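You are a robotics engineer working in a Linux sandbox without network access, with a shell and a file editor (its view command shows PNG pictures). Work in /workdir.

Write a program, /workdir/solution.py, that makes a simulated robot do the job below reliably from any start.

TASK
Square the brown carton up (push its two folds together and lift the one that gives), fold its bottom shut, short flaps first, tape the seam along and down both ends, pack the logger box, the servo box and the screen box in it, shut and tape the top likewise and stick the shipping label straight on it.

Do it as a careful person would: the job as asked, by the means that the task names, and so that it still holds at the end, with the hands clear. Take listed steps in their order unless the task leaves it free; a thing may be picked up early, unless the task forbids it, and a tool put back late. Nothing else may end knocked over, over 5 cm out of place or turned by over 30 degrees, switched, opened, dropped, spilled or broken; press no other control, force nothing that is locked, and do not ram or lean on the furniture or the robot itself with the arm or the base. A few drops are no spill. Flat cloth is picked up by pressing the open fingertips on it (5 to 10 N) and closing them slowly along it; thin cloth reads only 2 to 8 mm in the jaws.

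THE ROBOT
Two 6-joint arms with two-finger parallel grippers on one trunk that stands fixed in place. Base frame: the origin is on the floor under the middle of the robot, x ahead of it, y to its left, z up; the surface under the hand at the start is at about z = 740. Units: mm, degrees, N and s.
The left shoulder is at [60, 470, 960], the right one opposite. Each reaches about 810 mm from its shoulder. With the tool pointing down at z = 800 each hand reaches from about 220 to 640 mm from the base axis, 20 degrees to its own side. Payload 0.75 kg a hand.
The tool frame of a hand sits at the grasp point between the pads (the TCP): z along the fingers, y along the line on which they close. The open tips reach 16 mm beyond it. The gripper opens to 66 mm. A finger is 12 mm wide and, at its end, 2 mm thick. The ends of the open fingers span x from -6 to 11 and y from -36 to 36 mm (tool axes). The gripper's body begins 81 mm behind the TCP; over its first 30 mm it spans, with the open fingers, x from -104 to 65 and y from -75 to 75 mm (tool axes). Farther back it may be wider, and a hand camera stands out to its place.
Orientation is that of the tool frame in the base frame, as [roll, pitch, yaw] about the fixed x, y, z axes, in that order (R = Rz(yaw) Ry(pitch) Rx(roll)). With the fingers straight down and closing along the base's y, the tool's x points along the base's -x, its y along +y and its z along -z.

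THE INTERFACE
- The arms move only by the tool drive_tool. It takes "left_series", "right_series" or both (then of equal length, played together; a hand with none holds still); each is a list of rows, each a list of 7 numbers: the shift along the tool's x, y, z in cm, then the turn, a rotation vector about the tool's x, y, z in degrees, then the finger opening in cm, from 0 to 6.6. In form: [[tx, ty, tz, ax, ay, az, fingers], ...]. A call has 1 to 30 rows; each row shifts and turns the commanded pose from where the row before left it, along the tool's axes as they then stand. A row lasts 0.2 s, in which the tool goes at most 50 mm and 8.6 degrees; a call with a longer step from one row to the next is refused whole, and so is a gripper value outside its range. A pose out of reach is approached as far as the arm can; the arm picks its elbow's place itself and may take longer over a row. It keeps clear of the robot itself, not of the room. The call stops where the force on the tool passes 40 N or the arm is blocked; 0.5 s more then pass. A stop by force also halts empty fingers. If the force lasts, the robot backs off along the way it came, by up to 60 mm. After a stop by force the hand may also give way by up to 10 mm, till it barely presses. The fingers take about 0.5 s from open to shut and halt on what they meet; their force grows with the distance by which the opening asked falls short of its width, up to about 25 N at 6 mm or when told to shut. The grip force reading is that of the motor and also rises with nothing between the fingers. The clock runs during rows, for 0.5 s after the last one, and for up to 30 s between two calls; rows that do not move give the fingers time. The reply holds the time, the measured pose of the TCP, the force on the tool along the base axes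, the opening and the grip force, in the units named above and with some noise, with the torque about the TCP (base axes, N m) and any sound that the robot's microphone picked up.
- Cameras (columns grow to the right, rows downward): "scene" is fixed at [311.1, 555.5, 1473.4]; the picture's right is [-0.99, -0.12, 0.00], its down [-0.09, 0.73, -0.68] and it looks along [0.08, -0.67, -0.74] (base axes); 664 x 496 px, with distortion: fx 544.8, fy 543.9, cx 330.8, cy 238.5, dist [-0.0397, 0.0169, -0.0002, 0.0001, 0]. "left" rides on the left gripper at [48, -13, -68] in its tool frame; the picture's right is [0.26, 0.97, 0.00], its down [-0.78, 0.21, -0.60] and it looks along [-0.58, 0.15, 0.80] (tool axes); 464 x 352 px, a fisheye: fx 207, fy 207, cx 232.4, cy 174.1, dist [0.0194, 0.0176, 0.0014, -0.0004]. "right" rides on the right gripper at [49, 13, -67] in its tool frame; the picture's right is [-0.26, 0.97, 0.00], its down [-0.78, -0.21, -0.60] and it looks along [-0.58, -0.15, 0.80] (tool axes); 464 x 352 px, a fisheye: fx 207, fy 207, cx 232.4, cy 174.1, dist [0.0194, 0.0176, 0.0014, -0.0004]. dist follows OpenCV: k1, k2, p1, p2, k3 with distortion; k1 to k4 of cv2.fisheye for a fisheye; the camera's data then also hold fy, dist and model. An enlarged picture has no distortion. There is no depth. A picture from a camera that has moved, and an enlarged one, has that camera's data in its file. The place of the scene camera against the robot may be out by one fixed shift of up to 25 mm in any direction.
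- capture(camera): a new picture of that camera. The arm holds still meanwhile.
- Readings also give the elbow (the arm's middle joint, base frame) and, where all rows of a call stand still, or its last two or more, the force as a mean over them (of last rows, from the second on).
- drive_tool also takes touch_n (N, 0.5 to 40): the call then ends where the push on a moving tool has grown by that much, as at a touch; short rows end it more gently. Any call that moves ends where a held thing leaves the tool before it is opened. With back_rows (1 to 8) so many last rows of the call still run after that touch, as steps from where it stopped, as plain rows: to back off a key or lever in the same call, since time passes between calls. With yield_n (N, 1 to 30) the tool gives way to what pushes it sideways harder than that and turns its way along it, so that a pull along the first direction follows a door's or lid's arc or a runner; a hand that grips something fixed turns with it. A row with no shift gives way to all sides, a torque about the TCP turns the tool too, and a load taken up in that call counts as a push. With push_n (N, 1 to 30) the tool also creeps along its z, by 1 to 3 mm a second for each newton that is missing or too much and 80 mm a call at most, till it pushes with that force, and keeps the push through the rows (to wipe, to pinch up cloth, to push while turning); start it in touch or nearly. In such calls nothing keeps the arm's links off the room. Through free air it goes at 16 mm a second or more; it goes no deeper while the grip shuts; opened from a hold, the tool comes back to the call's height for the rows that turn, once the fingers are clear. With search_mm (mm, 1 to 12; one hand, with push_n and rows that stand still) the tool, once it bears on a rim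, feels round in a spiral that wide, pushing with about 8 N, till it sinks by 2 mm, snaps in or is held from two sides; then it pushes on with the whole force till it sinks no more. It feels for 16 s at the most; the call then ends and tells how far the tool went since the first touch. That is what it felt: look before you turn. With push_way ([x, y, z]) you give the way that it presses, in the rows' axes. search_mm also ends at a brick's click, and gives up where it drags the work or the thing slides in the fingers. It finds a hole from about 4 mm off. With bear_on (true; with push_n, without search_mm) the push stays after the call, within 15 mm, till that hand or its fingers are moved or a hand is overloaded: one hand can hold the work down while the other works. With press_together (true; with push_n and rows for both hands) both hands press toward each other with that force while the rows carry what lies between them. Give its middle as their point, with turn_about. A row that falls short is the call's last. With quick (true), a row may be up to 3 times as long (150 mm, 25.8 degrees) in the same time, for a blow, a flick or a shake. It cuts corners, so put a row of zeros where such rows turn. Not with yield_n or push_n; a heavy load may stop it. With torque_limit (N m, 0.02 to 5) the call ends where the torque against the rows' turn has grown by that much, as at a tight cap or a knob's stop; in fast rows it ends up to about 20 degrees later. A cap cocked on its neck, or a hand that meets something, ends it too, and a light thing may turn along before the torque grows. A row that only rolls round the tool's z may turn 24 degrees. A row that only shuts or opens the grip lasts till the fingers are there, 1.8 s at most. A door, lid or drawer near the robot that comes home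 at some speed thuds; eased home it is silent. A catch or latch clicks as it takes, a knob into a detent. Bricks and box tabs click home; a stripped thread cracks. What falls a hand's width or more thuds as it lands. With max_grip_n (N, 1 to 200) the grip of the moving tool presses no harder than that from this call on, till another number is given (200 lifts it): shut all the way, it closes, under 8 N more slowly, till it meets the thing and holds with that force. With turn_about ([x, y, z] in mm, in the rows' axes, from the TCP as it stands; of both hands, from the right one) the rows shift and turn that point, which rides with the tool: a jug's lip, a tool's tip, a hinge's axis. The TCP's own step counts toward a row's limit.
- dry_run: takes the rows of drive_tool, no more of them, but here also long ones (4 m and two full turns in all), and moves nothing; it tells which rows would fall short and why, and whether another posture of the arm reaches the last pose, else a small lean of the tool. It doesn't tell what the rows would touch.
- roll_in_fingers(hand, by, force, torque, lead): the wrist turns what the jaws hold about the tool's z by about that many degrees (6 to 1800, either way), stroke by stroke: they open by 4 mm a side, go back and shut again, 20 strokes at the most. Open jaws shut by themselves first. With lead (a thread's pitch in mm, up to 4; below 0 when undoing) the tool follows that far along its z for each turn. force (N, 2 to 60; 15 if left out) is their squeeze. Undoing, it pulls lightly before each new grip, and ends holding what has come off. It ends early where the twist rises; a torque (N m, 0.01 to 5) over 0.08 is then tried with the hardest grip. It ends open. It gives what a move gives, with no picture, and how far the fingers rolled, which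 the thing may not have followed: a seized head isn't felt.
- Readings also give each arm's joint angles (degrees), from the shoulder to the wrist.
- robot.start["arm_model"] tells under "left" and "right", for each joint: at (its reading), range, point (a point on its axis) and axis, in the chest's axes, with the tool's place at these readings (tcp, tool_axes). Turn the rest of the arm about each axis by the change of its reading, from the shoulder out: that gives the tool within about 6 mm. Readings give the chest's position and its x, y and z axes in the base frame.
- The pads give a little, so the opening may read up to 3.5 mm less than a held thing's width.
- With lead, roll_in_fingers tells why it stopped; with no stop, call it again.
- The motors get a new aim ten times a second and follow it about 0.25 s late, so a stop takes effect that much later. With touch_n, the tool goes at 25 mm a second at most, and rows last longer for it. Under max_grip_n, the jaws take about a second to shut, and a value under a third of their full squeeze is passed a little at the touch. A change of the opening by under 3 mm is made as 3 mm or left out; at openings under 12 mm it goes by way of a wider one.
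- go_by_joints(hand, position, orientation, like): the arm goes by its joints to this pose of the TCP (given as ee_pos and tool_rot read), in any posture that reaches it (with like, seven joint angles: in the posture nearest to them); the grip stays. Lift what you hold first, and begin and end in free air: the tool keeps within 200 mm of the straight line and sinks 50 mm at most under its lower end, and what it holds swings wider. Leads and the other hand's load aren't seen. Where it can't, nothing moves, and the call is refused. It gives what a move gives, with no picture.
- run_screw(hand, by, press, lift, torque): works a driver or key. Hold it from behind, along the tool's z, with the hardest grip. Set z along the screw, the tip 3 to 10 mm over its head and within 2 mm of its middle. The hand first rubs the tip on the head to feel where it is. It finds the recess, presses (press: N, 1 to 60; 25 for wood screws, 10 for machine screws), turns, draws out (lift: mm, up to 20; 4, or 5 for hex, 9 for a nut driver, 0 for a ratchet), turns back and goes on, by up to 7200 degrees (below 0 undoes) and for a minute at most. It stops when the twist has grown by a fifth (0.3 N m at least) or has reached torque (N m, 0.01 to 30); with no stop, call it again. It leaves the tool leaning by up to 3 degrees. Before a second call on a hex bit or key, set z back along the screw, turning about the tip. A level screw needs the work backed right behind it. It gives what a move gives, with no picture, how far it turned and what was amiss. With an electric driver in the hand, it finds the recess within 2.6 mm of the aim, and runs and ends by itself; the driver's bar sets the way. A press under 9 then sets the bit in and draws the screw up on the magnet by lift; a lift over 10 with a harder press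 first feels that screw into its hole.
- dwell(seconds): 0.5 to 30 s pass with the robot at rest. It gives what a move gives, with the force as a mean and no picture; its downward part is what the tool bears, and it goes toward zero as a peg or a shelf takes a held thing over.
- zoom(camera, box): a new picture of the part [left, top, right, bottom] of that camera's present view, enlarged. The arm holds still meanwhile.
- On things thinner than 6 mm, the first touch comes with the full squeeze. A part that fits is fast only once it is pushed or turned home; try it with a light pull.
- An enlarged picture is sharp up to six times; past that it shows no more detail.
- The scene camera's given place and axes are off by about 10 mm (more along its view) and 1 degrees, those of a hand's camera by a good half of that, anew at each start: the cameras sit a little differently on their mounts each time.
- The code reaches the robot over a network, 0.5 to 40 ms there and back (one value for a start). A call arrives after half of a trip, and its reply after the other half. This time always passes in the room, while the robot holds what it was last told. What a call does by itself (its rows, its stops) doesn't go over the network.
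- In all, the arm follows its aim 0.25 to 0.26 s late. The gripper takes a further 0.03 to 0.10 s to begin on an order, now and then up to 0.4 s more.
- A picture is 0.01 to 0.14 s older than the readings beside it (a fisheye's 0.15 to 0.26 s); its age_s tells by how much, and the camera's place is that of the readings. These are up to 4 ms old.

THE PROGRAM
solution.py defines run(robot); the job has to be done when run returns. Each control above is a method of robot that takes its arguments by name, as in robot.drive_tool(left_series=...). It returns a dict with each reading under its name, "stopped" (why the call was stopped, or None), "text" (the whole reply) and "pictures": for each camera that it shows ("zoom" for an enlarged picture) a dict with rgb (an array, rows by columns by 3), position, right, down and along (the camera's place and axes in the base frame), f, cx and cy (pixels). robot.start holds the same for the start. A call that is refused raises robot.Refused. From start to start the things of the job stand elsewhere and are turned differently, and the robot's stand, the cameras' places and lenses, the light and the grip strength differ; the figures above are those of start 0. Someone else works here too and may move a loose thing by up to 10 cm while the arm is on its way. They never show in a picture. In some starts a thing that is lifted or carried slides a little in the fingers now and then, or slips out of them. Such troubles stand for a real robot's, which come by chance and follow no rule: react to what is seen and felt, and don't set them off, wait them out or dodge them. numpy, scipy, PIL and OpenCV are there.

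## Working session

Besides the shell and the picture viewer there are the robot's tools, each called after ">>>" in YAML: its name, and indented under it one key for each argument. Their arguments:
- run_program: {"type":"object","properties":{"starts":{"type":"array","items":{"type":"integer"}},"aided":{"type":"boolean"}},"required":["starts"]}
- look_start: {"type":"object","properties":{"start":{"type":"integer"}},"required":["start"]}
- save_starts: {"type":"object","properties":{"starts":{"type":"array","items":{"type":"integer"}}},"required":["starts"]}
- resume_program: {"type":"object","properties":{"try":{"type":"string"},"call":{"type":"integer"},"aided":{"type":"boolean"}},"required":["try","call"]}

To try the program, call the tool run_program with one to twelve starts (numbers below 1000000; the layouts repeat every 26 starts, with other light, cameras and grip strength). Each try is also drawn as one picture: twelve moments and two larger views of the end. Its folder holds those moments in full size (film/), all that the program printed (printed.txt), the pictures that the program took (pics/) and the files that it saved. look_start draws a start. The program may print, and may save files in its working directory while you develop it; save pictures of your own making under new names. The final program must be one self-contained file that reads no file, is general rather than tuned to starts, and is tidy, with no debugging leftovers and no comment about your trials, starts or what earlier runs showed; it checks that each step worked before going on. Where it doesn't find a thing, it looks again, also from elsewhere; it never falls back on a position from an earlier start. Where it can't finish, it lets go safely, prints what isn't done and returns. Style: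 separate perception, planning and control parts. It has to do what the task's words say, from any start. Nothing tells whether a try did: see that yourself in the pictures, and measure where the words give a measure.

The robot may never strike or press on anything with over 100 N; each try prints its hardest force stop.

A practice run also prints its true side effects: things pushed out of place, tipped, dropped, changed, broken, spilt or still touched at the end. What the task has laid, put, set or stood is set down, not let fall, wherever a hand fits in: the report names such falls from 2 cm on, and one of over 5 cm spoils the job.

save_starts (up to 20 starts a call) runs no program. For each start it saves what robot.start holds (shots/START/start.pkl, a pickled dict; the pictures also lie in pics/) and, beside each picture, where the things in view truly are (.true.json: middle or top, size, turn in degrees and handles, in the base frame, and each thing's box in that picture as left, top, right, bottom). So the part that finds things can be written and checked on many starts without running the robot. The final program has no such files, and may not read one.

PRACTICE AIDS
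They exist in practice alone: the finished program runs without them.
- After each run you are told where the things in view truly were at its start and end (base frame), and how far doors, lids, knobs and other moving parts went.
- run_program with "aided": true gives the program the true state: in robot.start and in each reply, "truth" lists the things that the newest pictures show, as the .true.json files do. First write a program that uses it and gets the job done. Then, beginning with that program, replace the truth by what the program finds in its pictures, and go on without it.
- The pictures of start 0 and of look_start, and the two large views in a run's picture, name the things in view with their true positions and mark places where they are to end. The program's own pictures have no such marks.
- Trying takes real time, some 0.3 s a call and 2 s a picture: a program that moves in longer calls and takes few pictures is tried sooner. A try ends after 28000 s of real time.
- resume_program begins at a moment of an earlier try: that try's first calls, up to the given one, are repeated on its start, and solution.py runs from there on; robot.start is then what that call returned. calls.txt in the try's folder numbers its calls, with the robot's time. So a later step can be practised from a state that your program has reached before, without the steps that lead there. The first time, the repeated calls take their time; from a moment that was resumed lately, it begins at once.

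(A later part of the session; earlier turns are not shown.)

View /workdir/tmp/m.png

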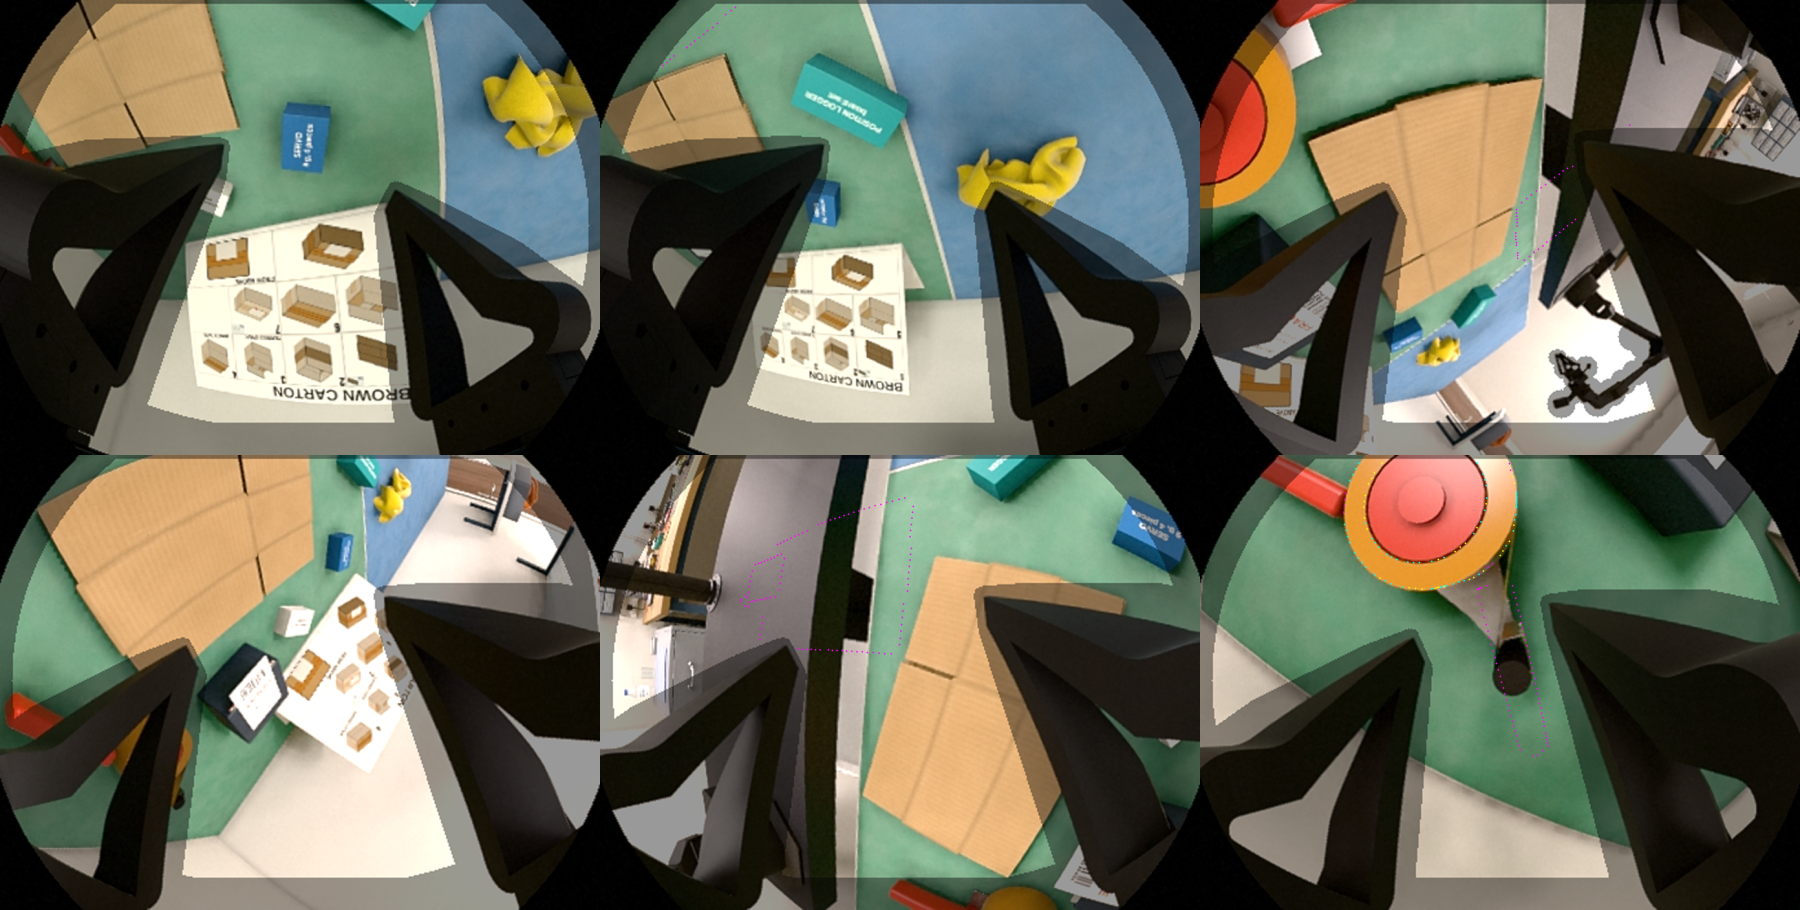

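```bash
cd /workdir; wc -l dev/*.py; cat dev/see.py
```

```text
   156 dev/base.py
    59 dev/bot.py
    12 dev/c1.py
    31 dev/c2.py
    15 dev/c3.py
   381 dev/core.py
    66 dev/dbg.py
    72 dev/ex.py
    48 dev/ex1.py
    13 dev/ex2.py
    82 dev/fit.py
    37 dev/hand.py
    98 dev/har.py
     8 dev/hist.py
    17 dev/id.py
    11 dev/id2.py
    11 dev/id3.py
   328 dev/job.py
   882 dev/job2.py
    17 dev/ortho.py
    25 dev/ov.py
    86 dev/plan.py
    33 dev/sdbg.py
    13 dev/sdbg2.py
   500 dev/see.py
    24 dev/shapes.py
   320 dev/ways.py
  3345 total
"""perception"""
import cv2
from functools import partial
from scipy.ndimage import map_coordinates, uniform_filter1d
from plan import *

BOARD, FLAP = 3.5, 75.0
MAT = vec(.30, .45, .336)


def colours(rgb):
    """Masks of the colours that the things of the job have, in a balanced picture."""
    h, s, v = cv2.cvtColor(cv2.GaussianBlur(rgb, (0, 0), .6), cv2.COLOR_RGB2HSV).transpose(2, 0, 1)
    white = (s < .23) & (v > .42) & ((h < 100) | (h > 170) | (s < .15))
    return dict(card=(h > 18) & (h < 47) & (s > .3) & (v > .2), teal=(h > 160) & (h < 192) & (s > .55) & (v > .12),
                blue=(h > 194) & (h < 232) & (s > .58) & (v > .1), white=white, lit=white & (v > .87 * cv2.dilate(v * white, np.ones((11, 11)))),
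                red=((h < 19) | (h > 325)) & (s > .4) & (v > .06), roll=((h < 46) | (h > 345)) & (s > .48) & (v > .13),
                table=(h > 95) & (h < 230) & (s > .2) & (s < .6) & (v > .15), mat=(h > 95) & (h < 170) & (s > .2) & (s < .5) & (v > .15))


class Eye:
    """A hand's camera: its lens, its colour balance and its place on the hand."""

    def __init__(self, arm, picture):
        self.arm, self.f, self.centre = arm, vec(picture['f'], picture['fy']), vec(picture['cx'], picture['cy'])
        self.mount = arm.reading.inv() @ Pose(picture['position'], np.c_[picture['right'], picture['down'], picture['along']])
        self.shift = np.zeros(6)
        self.gain = np.ones(3)
        self.angle = np.linspace(0, 1.6, 800)
        self.radius = self.angle * np.polyval([*picture['dist'][::-1], 1], self.angle ** 2)

    def pixels(self, q):
        r = np.hypot(q[..., 0], q[..., 1]) + 1e-9
        return q[..., :2] * (np.interp(np.arctan2(r, q[..., 2]), self.angle, self.radius) / r)[..., None] * self.f + self.centre

    def rays(self, uv):
        d = (uv - self.centre) / self.f
        r = np.linalg.norm(d, axis=-1, keepdims=True) + 1e-9
        angle = np.interp(r, self.radius, self.angle)
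        return np.concatenate([d / r * np.sin(angle), np.cos(angle)], -1)

    def balance(self, views):
        """Set the colour balance by the green mat."""
        rgb = np.vstack([v.raw[::2, ::2] for v in views]).astype(np.float32) / 255
        for _ in range(2):
            mat = colours(rgb * self.gain.astype(np.float32))['mat']
            self.gain = MAT / np.median(rgb[mat], 0)
        for v in views:
            v.develop()


class View:
    """A picture, with the arm's readings and the parts of it that the robot itself does not cover."""

    def __init__(self, eye, rgb, other=None):
        self.eye, self.q, self.gap, self.slop = eye, eye.arm.q, eye.arm.gap, np.zeros(6)
        self.raw, self.other = rgb, other
        self.develop()
        self.place()
        self.cover()

    def develop(self):
        self.rgb = (self.raw * self.eye.gain / 255).astype(np.float32)
        self.masks = colours(self.rgb)

    def place(self):
        arm = self.eye.arm
        tool, points, dirs = chain(arm.side, self.q + arm.offset)
        self.tool, self.points, self.dirs = arm.base @ tool, points[[0, 1, 2, 3, 4, 5, 0, 0]], np.vstack([dirs, X, Y])
        self.pose = (self.tool @ self.eye.mount.nudged(self.eye.shift)).nudged(self.slop)

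    def cover(self):
        rows, columns = self.rgb.shape[:2]
        free = np.zeros((rows, columns), np.uint8)
        cv2.circle(free, self.eye.centre.astype(int), int(self.eye.f[0] * 1.08), 1, -1)
        free[:3] = free[rows - 25:] = 0
        self.field = free.copy()
        mount = self.eye.mount.nudged(self.eye.shift)
        free[self.eye.rays(np.indices((columns, rows)).T) @ mount.R[2] < .17] = 0
        for s in (1, -1):
            finger = (np.vstack([FINGER, FINGER[-4:] - 22 * Z]) + Y * self.gap / 2) * vec(1, s, 1)
            outline = cv2.convexHull(self.eye.pixels(mount.local(finger)).astype(np.int32))
            cv2.fillPoly(free, [outline], 0)
            cv2.polylines(free, [outline], True, 0, 9)
        for ball in () if self.other is None else self.other:
            if self.pose.local(ball[:3])[2] > 0:
                cv2.circle(free, self.pixels(ball[:3]).astype(int), int(self.eye.f[0] * ball[3] / norm(ball[:3] - self.pose.p)) + 2, 0, -1)
        self.free = free

    def pixels(self, points):
        return self.eye.pixels(self.pose.local(points))

    def read(self, image, uv):
        return map_coordinates(image.astype(np.float32), [uv[..., 1], uv[..., 0]], order=1)


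class Thing:
    """A model made of blocks. shape(state) gives (pose, half size, colour) of each; spread is how unsure the state is."""

    def __init__(self, shape, state, spread, level=TABLE, turns=()):
        self.shape, self.state, self.spread = shape, np.array(state, float), np.array(spread, float)
        self.level, self.turns, self.share = level, turns, 0

    def blocks(self, change=0):
        parts = self.shape(self.state + change)
        return np.array([b[0].p for b in parts]), np.array([b[0].R for b in parts]), np.array([b[1] for b in parts]), [b[2] for b in parts]


def stand(state, z=TABLE):
    return Pose((state[0], state[1], z), turn(Z * state[2]))


def flat(pose):
    return vec(*pose.p[:2], atand(pose.R[1, 0], pose.R[0, 0]))


def carton_slabs(skew=90., flaps=np.zeros(8)):
    """(pose, half size) of each wall, its bottom flap and its top flap; x runs along the carton, y to its top."""
    d = vec(cosd(skew), 0, sind(skew)) * 75
    hinges = [-110 * X - d, 110 * X - d, 110 * X + d, -110 * X + d]
    slabs = []
    for i in range(4):
        a, b = hinges[i], hinges[(i + 1) % 4]
        along = unit(b - a)
        inward = cross(along, Y)
        length, height = norm(b - a) / 2, (45.5, 41.7)[i % 2]
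        middle = (a + b - inward * BOARD) / 2
        slabs.append((Pose(middle, np.c_[along, Y, inward]), vec(length, height, BOARD / 2)))
        for end, fold in ((-Y, flaps[i]), (Y, flaps[i + 4])):
            out = end * cosd(fold) + inward * sind(fold)
            slabs.append((Pose(middle + end * height + out * FLAP / 2, np.c_[along, out, cross(along, out)]),
                          vec(length - BOARD, FLAP / 2, BOARD / 2)))
    return slabs


def lying_carton(state):
    """x, y and turn of the wall that lies on the table, and the angle at its folds."""
    frame = stand(state, TABLE + BOARD) @ Pose(vec(cosd(state[3]), 0, sind(state[3])) * 75)
    return [(frame @ pose, half, 'card') for pose, half in carton_slabs(state[3])]


UPRIGHT = np.c_[-Y, -Z, X]


def placed_carton(attitude, height, lower, state):
    """x, y and turn of its middle, the angle at its folds and those of the near, right, far and left flap of one end."""
    frame = stand(state, height) @ Pose(R=attitude)
    return [(frame @ pose, half, 'card') for pose, half in carton_slabs(state[3], np.r_[state[4:], [lower] * 4])]


def box_shape(size, colour, foot, state):
    """A white box is known by its top alone, since its shaded sides take on the colour of what is around."""
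    body = (stand(state, foot + size[2] / 2), vec(*size) / 2)
    return [(*body, colour)] if colour != 'lit' else [(stand(state, foot + size[2]), vec(*size[:2], .2) / 2, colour), (*body, 'dark')]


def standing_carton(attitude, height, lower, state):
    return Thing(partial(placed_carton, attitude, height, lower), state, (20, 20, 10, 2, 6, 6, 6, 6), height)


def lying_box(name, state=(0, 0, 0), foot=TABLE, order=(0, 1, 2)):
    """order tells which of its edges are now its length, width and height."""
    size, colour = BOXES[name][0][list(order)], BOXES[name][1]
    return Thing(partial(box_shape, size, colour, foot), state, (20, 20, 10), foot + size[2] - 2, range(0, 180, 10))


def first_hits(origin, rays, centres, frames, halves):
    """Distance along each ray to each block (inf where it misses)."""
    o = np.einsum('bi,bij->bj', origin - centres, frames)[:, None]
    d = rays @ frames
    d = np.where(np.abs(d) < 1e-9, 1e-9, d)
    middle, half = -o / d, halves[:, None] / np.abs(d)
    enter, leave = (middle - half).max(2), (middle + half).min(2)
    return np.where((enter < leave) & (enter > 0), enter, np.inf)


def outline(view, centres, frames, halves, names, step=5):
    """Points where one colour ends in the view: block, place on it, pixel and outward direction."""
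    eye = np.einsum('bi,bij->bj', view.pose.p - centres, frames)
    block, place, way = [], [], []
    for b, (o, h) in enumerate(zip(eye, halves)):
        for axis in np.flatnonzero((h > 4) & (names[b] != 'dark')):
            i, j = (axis + 1) % 3, (axis + 2) % 3
            n = int(np.clip(2 * h[axis] * view.eye.f[0] / norm(o) / step, 2, 30))
            for si, sj in ((1, 1), (1, -1), (-1, 1), (-1, -1)):
                if (si * o[i] > h[i]) != (sj * o[j] > h[j]):
                    p = np.zeros((n, 3))
                    p[:, axis], p[:, i], p[:, j] = np.linspace(-1, 1, n + 2)[1:-1] * h[axis], si * h[i], sj * h[j]
                    block += [b] * n
                    way += [axis] * n
                    place.append(p)
    block, place = np.array(block), np.vstack(place)
    points = centres[block] + np.einsum('nij,nj->ni', frames[block], place)
    uv = view.pixels(points)
    along = view.pixels(points + frames[block, :, way]) - uv
    out = np.c_[-along[:, 1], along[:, 0]] / (np.linalg.norm(along, axis=1, keepdims=True) + 1e-9)
    keep = view.read(view.free, uv) > .99
    block, place, uv, out = block[keep], place[keep], uv[keep], out[keep]
    def first(offset):
        t = first_hits(view.pose.p, view.eye.rays(uv + out * offset) @ view.pose.R.T, centres, frames, halves)
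        return np.where(np.isfinite(t.min(0)), t.argmin(0), -1)
    out[first(.1) == block] *= -1
    kinds = np.array([*names, ''])
    keep = (first(-.1) == block) & (kinds[first(.1)] != kinds[block]) & (kinds[first(2.5)] != kinds[block])
    return block[keep], place[keep], uv[keep], out[keep]


def edges(view, kinds, uv, out, reach):
    """How far along out each colour truly ends (pixels), and whether that could be told."""
    s = np.arange(-reach - 4, reach + 4.1, .5)
    line = uv[:, None] + out[:, None] * s[:, None]
    inside = np.zeros(line.shape[:2])
    for kind in set(kinds):
        inside[kinds == kind] = view.read(view.masks[kind], line[kinds == kind])
    share, free = uniform_filter1d(inside, 5), uniform_filter1d(view.read(view.free, line), 9)
    score = share[:, 4:-12] * (1 - share[:, 12:-4]) * (free[:, 8:-8] > .99)
    best = (score * (1 - .3 * (s[8:-8] / reach) ** 2)).argmax(1)
    rows = np.arange(len(uv))
    offset, good = s[8:-8][best], score[rows, best] > .6
    for _ in range(2):
        near = uv[:, None] + out[:, None] * (offset[:, None] + np.linspace(-2.5, 2.5, 11))[..., None]
        profile = np.stack([view.read(view.rgb[..., c], near) for c in range(3)], -1)
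        contrast = profile[:, :2].mean(1) - profile[:, -2:].mean(1)
        mix = np.einsum('nkc,nc->nk', profile - profile[:, -2:].mean(1, keepdims=True), contrast) / (np.sum(contrast ** 2, 1, keepdims=True) + 1e-9)
        offset = offset + np.clip(np.clip(mix, 0, 1)[:, 1:-1].sum(1) * .5 - 2.25, -1.5, 1.5)
    return offset, good & (np.linalg.norm(contrast, axis=1) > .06)


SLOP = vec(.5, .5, .5, .1, .1, .1)
ARM_SPREAD, MOUNT_SPREAD = vec(.6, .6, .6, 2, 1.2, 4, 2.5, 2.5, 2.5, .5, .5), vec(6, 6, 8, .6, .6, .6)


def fit(views, things, reaches, calibrate=False, slop=SLOP, around=(), doubt=1):
    """Bring the things' outlines onto the pictures' edges; gives for each thing the share of its outline that was found."""
    hiding = [(*t.blocks()[:3], ['dark'] * len(t.blocks()[3])) for t in around]
    eyes = list(dict.fromkeys(v.eye for v in views)) if calibrate else []
    groups = [(t, 'state', t.spread * doubt) for t in things] + [(v, 'slop', slop) for v in views]
    groups += [g for e in eyes for g in ((e.arm, 'errors', ARM_SPREAD), (e, 'shift', MOUNT_SPREAD))]
    ends = np.cumsum([len(g[2]) for g in groups])
    span = {g[0]: slice(end - len(g[2]), end) for g, end in zip(groups, ends)}
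    spread = np.concatenate([g[2] for g in groups]) + 1e-6
    x = np.concatenate([getattr(owner, name) for owner, name, _ in groups])
    prior = np.where(np.arange(len(x)) < ends[len(things) - 1], x, 0)
    for reach in reaches:
        parts = [t.blocks() for t in things] + hiding
        centres, frames, halves = (np.concatenate([p[k] for p in parts]) for k in range(3))
        names, owner = np.concatenate([p[3] for p in parts]), np.concatenate([[k] * len(p[3]) for k, p in enumerate(parts)])
        first = np.cumsum([0] + [len(p[3]) for p in parts])
        moves = [(k, span[t].start + i, *(a - b for a, b in zip(t.blocks(np.eye(len(t.state))[i] * .01)[:2], parts[k])))
                 for k, t in enumerate(things) for i in np.flatnonzero(t.spread)]
        rows, errors, whose, tried = [], [], [], np.zeros(len(things))
        for v in views:
            block, place, uv, out = outline(v, centres, frames, halves, names)
            tried += np.bincount(owner[block], minlength=len(things))
            if not len(block):
                continue
            offset, good = edges(v, names[block], uv, out, reach)
            block, place, uv, out = block[good], place[good], uv[good], out[good]
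            points = centres[block] + np.einsum('nij,nj->ni', frames[block], place)
            slope = np.stack([((v.pixels(points + d * .1) - uv) * out).sum(1) * 10 for d in np.eye(3)], 1)
            J = np.zeros((len(block), len(x)))
            for k, column, shift, swing in moves:
                mine = owner[block] == k
                b = block[mine] - first[k]
                J[mine, column] = ((shift[b] + np.einsum('nij,nj->ni', swing[b], place[mine])) * slope[mine]).sum(1) * 100
            camera = -np.c_[slope, np.radians(np.cross(points - v.pose.p, slope))]
            J[:, span[v]] = camera
            if calibrate:
                J[:, span[v.eye]] = np.c_[camera[:, :3] @ v.tool.R, camera[:, 3:] @ v.tool.R]
                turns = camera @ np.c_[np.radians(np.cross(v.dirs, v.pose.p - v.points)), v.dirs].T
                J[:, span[v.eye.arm]] = np.c_[turns[:, :6], camera[:, :3], turns[:, 6:]]
            rows.append(J), errors.append(offset[good]), whose.append(owner[block])
        if not rows:
            return np.zeros(len(things))
        J, error, whose = np.vstack(rows), np.concatenate(errors), np.concatenate(whose)
        step = np.zeros(len(x))
        for scale in (reach / 2, reach / 4, reach / 6):
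            weight = 1 / (1 + ((error - J @ step) / max(scale, .4)) ** 2) / max(scale, .6) ** 2
            normal = J.T @ (J * weight[:, None]) + np.diag(spread ** -2)
            step = np.linalg.solve(normal, J.T @ (error * weight) + (prior - x) / spread ** 2)
        x = x + step
        for item, name, _ in groups:
            setattr(item, name, x[span[item]])
        for v in views:
            v.place()
    fit.last = dict(normal=normal - np.diag(spread ** -2), error=error - J @ step, cov=np.linalg.inv(normal), span=span, whose=whose, tried=tried) #dbg
    return np.bincount(whose[np.abs(error - J @ step) < 1], minlength=len(things)) / np.maximum(tried, 12)


ROLLER = vec(142, -51, 0)


def disc(z, radius, height, colour):
    return [(Pose((38, 9.1, z), turn(Z * a)), vec(radius * .985, radius * .195, height / 2), colour) for a in np.arange(0, 180, 22.5)]


def gun_parts(frame, handle, roll):
    parts = [(Pose((-86.8, -17, 0)), vec(63.2, 10.7, 13.3), handle), (Pose((-86.8, -17, 0)), vec(63.2, 6.4, 17.6), handle),
             *disc(-.8, 54.1, 48.4, roll), *disc(24.1, 38.3, 1, 'red'), (Pose(ROLLER), vec(11, 11, 25), 'dark')]
    return [(frame @ pose, half, colour) for pose, half, colour in parts]


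def gun_shape(state):
    return gun_parts(stand(state, TABLE + 29), 'roll', 'roll')


def held_gun_shape(tool, expected, state):
    """The gun in the hand: state is its shift and turn from the expected pose, in the tool's axes."""
    return gun_parts(tool @ Pose().nudged(state) @ expected, 'red', 'roll')


def label_shape(state):
    frame = stand(state, TABLE + 75)
    return [(frame, vec(57, 38, .3), 'white'), (frame @ Pose((26, 0, -38)), vec(59, 60, 37), 'dark')]


def loose_label_shape(frame, state):
    """The label off its feeder: shift and turn of the place where it is pinched, and the droop at each third of its length."""
    pose, parts = frame @ stand(state, 0) @ Pose(-17 * X), []
    for droop in (0, *state[3:]):
        pose = pose @ Pose(R=turn(Y * droop)) @ Pose(38 * X)
        parts.append((pose @ Pose(-19 * X), vec(19, 38, .3), 'white'))
    return parts


GRID = np.stack(np.meshgrid(np.arange(60, 820, 4.), np.arange(-760, 760, 4.), indexing='ij'), -1)


def solid(mask, convex):
    """The mask without the holes that print leaves in it."""
    mask = cv2.morphologyEx(mask.astype(np.uint8), cv2.MORPH_CLOSE, np.ones((5, 5)))
    for contour in cv2.findContours(mask, cv2.RETR_EXTERNAL, cv2.CHAIN_APPROX_SIMPLE)[0]:
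        if cv2.contourArea(contour) < 8000:
            cv2.fillPoly(mask, [cv2.convexHull(contour) if convex else contour], 1)
    return mask


def search(views, thing, taken=()):
    """Likely states of a thing, best first, from where its colour fills all views at the height of its top."""
    centres, frames, halves, names = Thing(thing.shape, np.r_[0, 0, 0, thing.state[3:]], thing.spread).blocks()
    points = np.dstack([GRID, np.full(GRID.shape[:2], thing.level)])
    hits, seen = np.zeros((2, *GRID.shape[:2]), np.float32)
    for v in views:
        uv = v.pixels(points)
        sight = v.pose.p - points
        free = v.read(v.free, uv) * (sight[..., 2] / np.linalg.norm(sight, axis=2)) ** 3
        hits += free * v.read(solid(v.masks[names[0]], names[0] in ('teal', 'blue')), uv)
        seen += free
    filled = (hits / (seen + .05)) ** 2
    for block in taken:
        filled[depth(points.reshape(-1, 3), block).reshape(filled.shape) < 4] = 0
    corners = centres[:, None] + np.einsum('bij,bkj->bki', frames, halves[:, None] * np.array(list(np.ndindex(2, 2, 2))) * 2 - halves[:, None])
    corners, found = corners[np.array(names) == names[0]], []
    size = int(np.abs(corners[..., :2]).max() * 1.5 / 4) + 8
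    for angle in thing.turns:
        inside = np.zeros((2 * size + 1,) * 2, np.uint8)
        for part in corners @ turn(Z * angle).T:
            cv2.fillConvexPoly(inside, cv2.convexHull(np.int32(np.round(part[:, 1::-1] / 4 + size))), 1)
        rim = cv2.dilate(inside, np.ones((9, 9))) - inside
        score = cv2.filter2D(filled, -1, inside / inside.sum() - rim / rim.sum(), borderType=cv2.BORDER_CONSTANT)
        at = np.unravel_index(score.argmax(), score.shape)
        found.append((score[at], np.r_[GRID[at], angle, thing.state[3:]]))
    return [state for _, state in sorted(found, key=lambda f: -f[0])]


def overlay(views, carton):
    """Move the carton and its flaps till its silhouette covers the card that the views show; gives the misfit that is left."""
    spots = [np.argwhere(v.free[::7, ::7])[:, ::-1] * 7. for v in views]
    sights = [(v.pose.p, v.eye.rays(uv) @ v.pose.R.T, v.read(v.masks['card'], uv) > .5) for v, uv in zip(views, spots)]

    def misfit(state):
        blocks = carton.blocks(state - carton.state)[:3]
        return sum(np.sum(np.isfinite(first_hits(origin, rays, *blocks).min(0)) != card) for origin, rays, card in sights)
    steps = np.diag((80, 80, 25, 40) if len(carton.state) == 4 else (80, 80, 25, 0, 40, 40, 40, 40))
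    least = misfit(carton.state)
    for scale, count in ((1, 3), (.5, 3), (1, 8), (.5, 8), (.25, 8), (.12, 8), (.06, 8)):
        before = np.inf
        while least < before:
            before = least
            for step in (sign * scale * s for s in steps[:count] if s.any() for sign in (1, -1)):
                state = carton.state + step
                state[3:] = np.clip(state[3:], 2.5 * (len(state) == 4), 94)
                if (tried := misfit(state)) < least - 2:
                    least, carton.state = tried, state
    return least


def clutter(views, known):
    """For each place of the grid, the distance to the nearest one that shows neither bare table nor a known block."""
    points = np.dstack([GRID, np.full(GRID.shape[:2], TABLE)])
    bare = np.zeros(GRID.shape[:2], bool)
    for v in views:
        uv = v.pixels(points)
        bare |= v.read(v.free & cv2.erode(v.masks['table'].astype(np.uint8), np.ones((3, 3))), uv) > .99
    for pose, half in known:
        bare |= depth(points.reshape(-1, 3), (pose, half + 80 * Z)).reshape(bare.shape) < 15
    return 4 * cv2.distanceTransform(cv2.morphologyEx(bare.astype(np.uint8), cv2.MORPH_CLOSE, np.ones((6, 6))), cv2.DIST_L2, 3)


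def heaps(clutter):
    """Blocks over the larger things within reach that are no part of the job."""
    taken = cv2.morphologyEx((clutter == 0).astype(np.uint8), cv2.MORPH_OPEN, np.ones((9, 9)))
    return [(Pose((*GRID[i + row + rows // 2, 95 + column + columns // 2], TABLE)), vec(2 * rows, 2 * columns, 70))
            for i in range(54, 166, 14) for column, row, columns, rows, _ in cv2.connectedComponentsWithStats(taken[i:i + 14, 95:-35])[2][1:]]


def taped(views, top):
    """For each millimetre up the near end, along the seam and down the far end: 1 for tape, -1 for bare card, 0 if unseen."""
    s, x = np.meshgrid(np.arange(-170., 171), (-46, -38, -12, 12, 38, 46))
    down = np.maximum(np.abs(s) - 113.5, 0)
    points = top.at(np.dstack([x, np.clip(s, -113.5, 113.5), 1.75 - down]))
    outward = np.where(down[..., None] > 0, np.sign(s)[..., None] * top.R[:, 1], Z)
    votes = np.zeros(s.shape[1])
    for v in views:
        sight, uv = v.pose.p - points, v.pixels(points)
        facing = (outward * sight).sum(2) / np.linalg.norm(sight, axis=2) * v.read(v.free, uv)
        pale = v.read(v.rgb[..., 2], uv) / (v.read(v.rgb[..., 0], uv) + .01)
        votes += np.where(pale[2:4].max(0) < .65 * np.median(pale[[0, 1, 4, 5]], 0), 1, -1) * np.maximum(facing.min(0) - .15, 0)
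    return np.sign(uniform_filter1d(votes, 5).round(2))


BOXES = {'logger box': (vec(120, 55, 40), 'teal'), 'servo box': (vec(75, 50, 34), 'blue'), 'screen box': (vec(80, 50, 30), 'lit')}
SURE, PLAIN = .45, .65


class Scene:
    """The things of the job, and where they were last seen."""

    def __init__(self):
        spread = (20, 20, 10)
        self.things = {'carton': Thing(lying_carton, (0, 0, 0, 2.5), (*spread, .1), TABLE + 6, range(-170, -9, 5)),
                       'label': Thing(label_shape, (0, 0, 0), spread, TABLE + 75, range(-60, 61, 10)),
                       'tape gun': Thing(gun_shape, (0, 0, 0), spread, TABLE + 50, range(0, 360, 10))}
        self.things.update({name: lying_box(name) for name in BOXES})
        self.known, self.heaps = set(), []

    def __getitem__(self, name):
        return self.things[name]

    def __setitem__(self, name, thing):
        self.things[name] = thing

    def others(self, *names):
        return [t for n, t in self.things.items() if n in self.known and n not in names]

    def blocks(self, *but):
        return self.heaps + [b[:2] for t in self.others(*but) for b in t.shape(t.state)]

    def survey(self, views):
        """Find all things, and with their help the errors of the arms and the cameras; gives the names of those not found."""
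        eyes = dict.fromkeys(v.eye for v in views)
        for eye in eyes:
            eye.balance([v for v in views if v.eye is eye])
        self.known, self.heaps = set(), []
        carton = self['carton']
        carton.state = search(views, carton)[0]
        if fit(views, [carton], (30, 25, 20, 12, 8, 5, 3), True, 2 * SLOP)[0] > SURE:
            for v in views:
                v.cover()
            for name in self.things:
                self.find(name, views)
            fit(views, self.others(), (3, 2, 2), True)
            self.clutter = clutter(views, self.blocks())
            self.heaps = heaps(self.clutter)
        return [n for n in self.things if n not in self.known]

    def bare(self, points, margin=35):
        """Whether these places are well away from the table's edge and from all that is no part of the job."""
        return map_coordinates(self.clutter, ((points[:, :2] - GRID[0, 0]) / 4).T, order=0).min() > margin

    def track(self, name, views, reaches=(6, 4, 3, 2), start=None, doubt=1, sure=SURE):
        """Fit a thing from where it is believed to be; True if the pictures bear the result out."""
        thing = self[name]
        before, thing.state = thing.state, thing.state if start is None else start
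        thing.share = fit(views, [thing], reaches, around=self.others(name), doubt=doubt)[0]
        if thing.share < sure:
            thing.state = before
            return False
        self.known.add(name)
        return True

    def find(self, name, views):
        """Search the whole table for a thing; a box that is not plainly seen may lie on another one, on its side or on its end."""
        others = [] if name == 'carton' else [(pose, half + 40 * Z) for pose, half in self.blocks(name, 'carton')[len(self.heaps):]]
        models = [(lying_box(name) if name in BOXES else self[name], others, 0)]
        if name in BOXES:
            models += [(lying_box(name, foot=self[n].level + 2), [], .1) for n in BOXES if n in self.known - {name}]
            models += [(lying_box(name, order=order), others, .1) for order in ((0, 2, 1), (1, 2, 0))]
        best, merit = None, SURE
        for model, state, doubt in ((m, state, doubt) for m, taken, doubt in models for state in search(views, m, taken)[:3]):
            thing = Thing(model.shape, state, model.spread, model.level, model.turns)
            thing.share = fit(views, [thing], (10, 6, 4, 3, 2), around=self.others(name))[0]
            if thing.share - doubt > merit:
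                best, merit = thing, thing.share - doubt
            if merit > PLAIN:
                break
        if best:
            self[name] = best
            self.known.add(name)
        return best is not None
```

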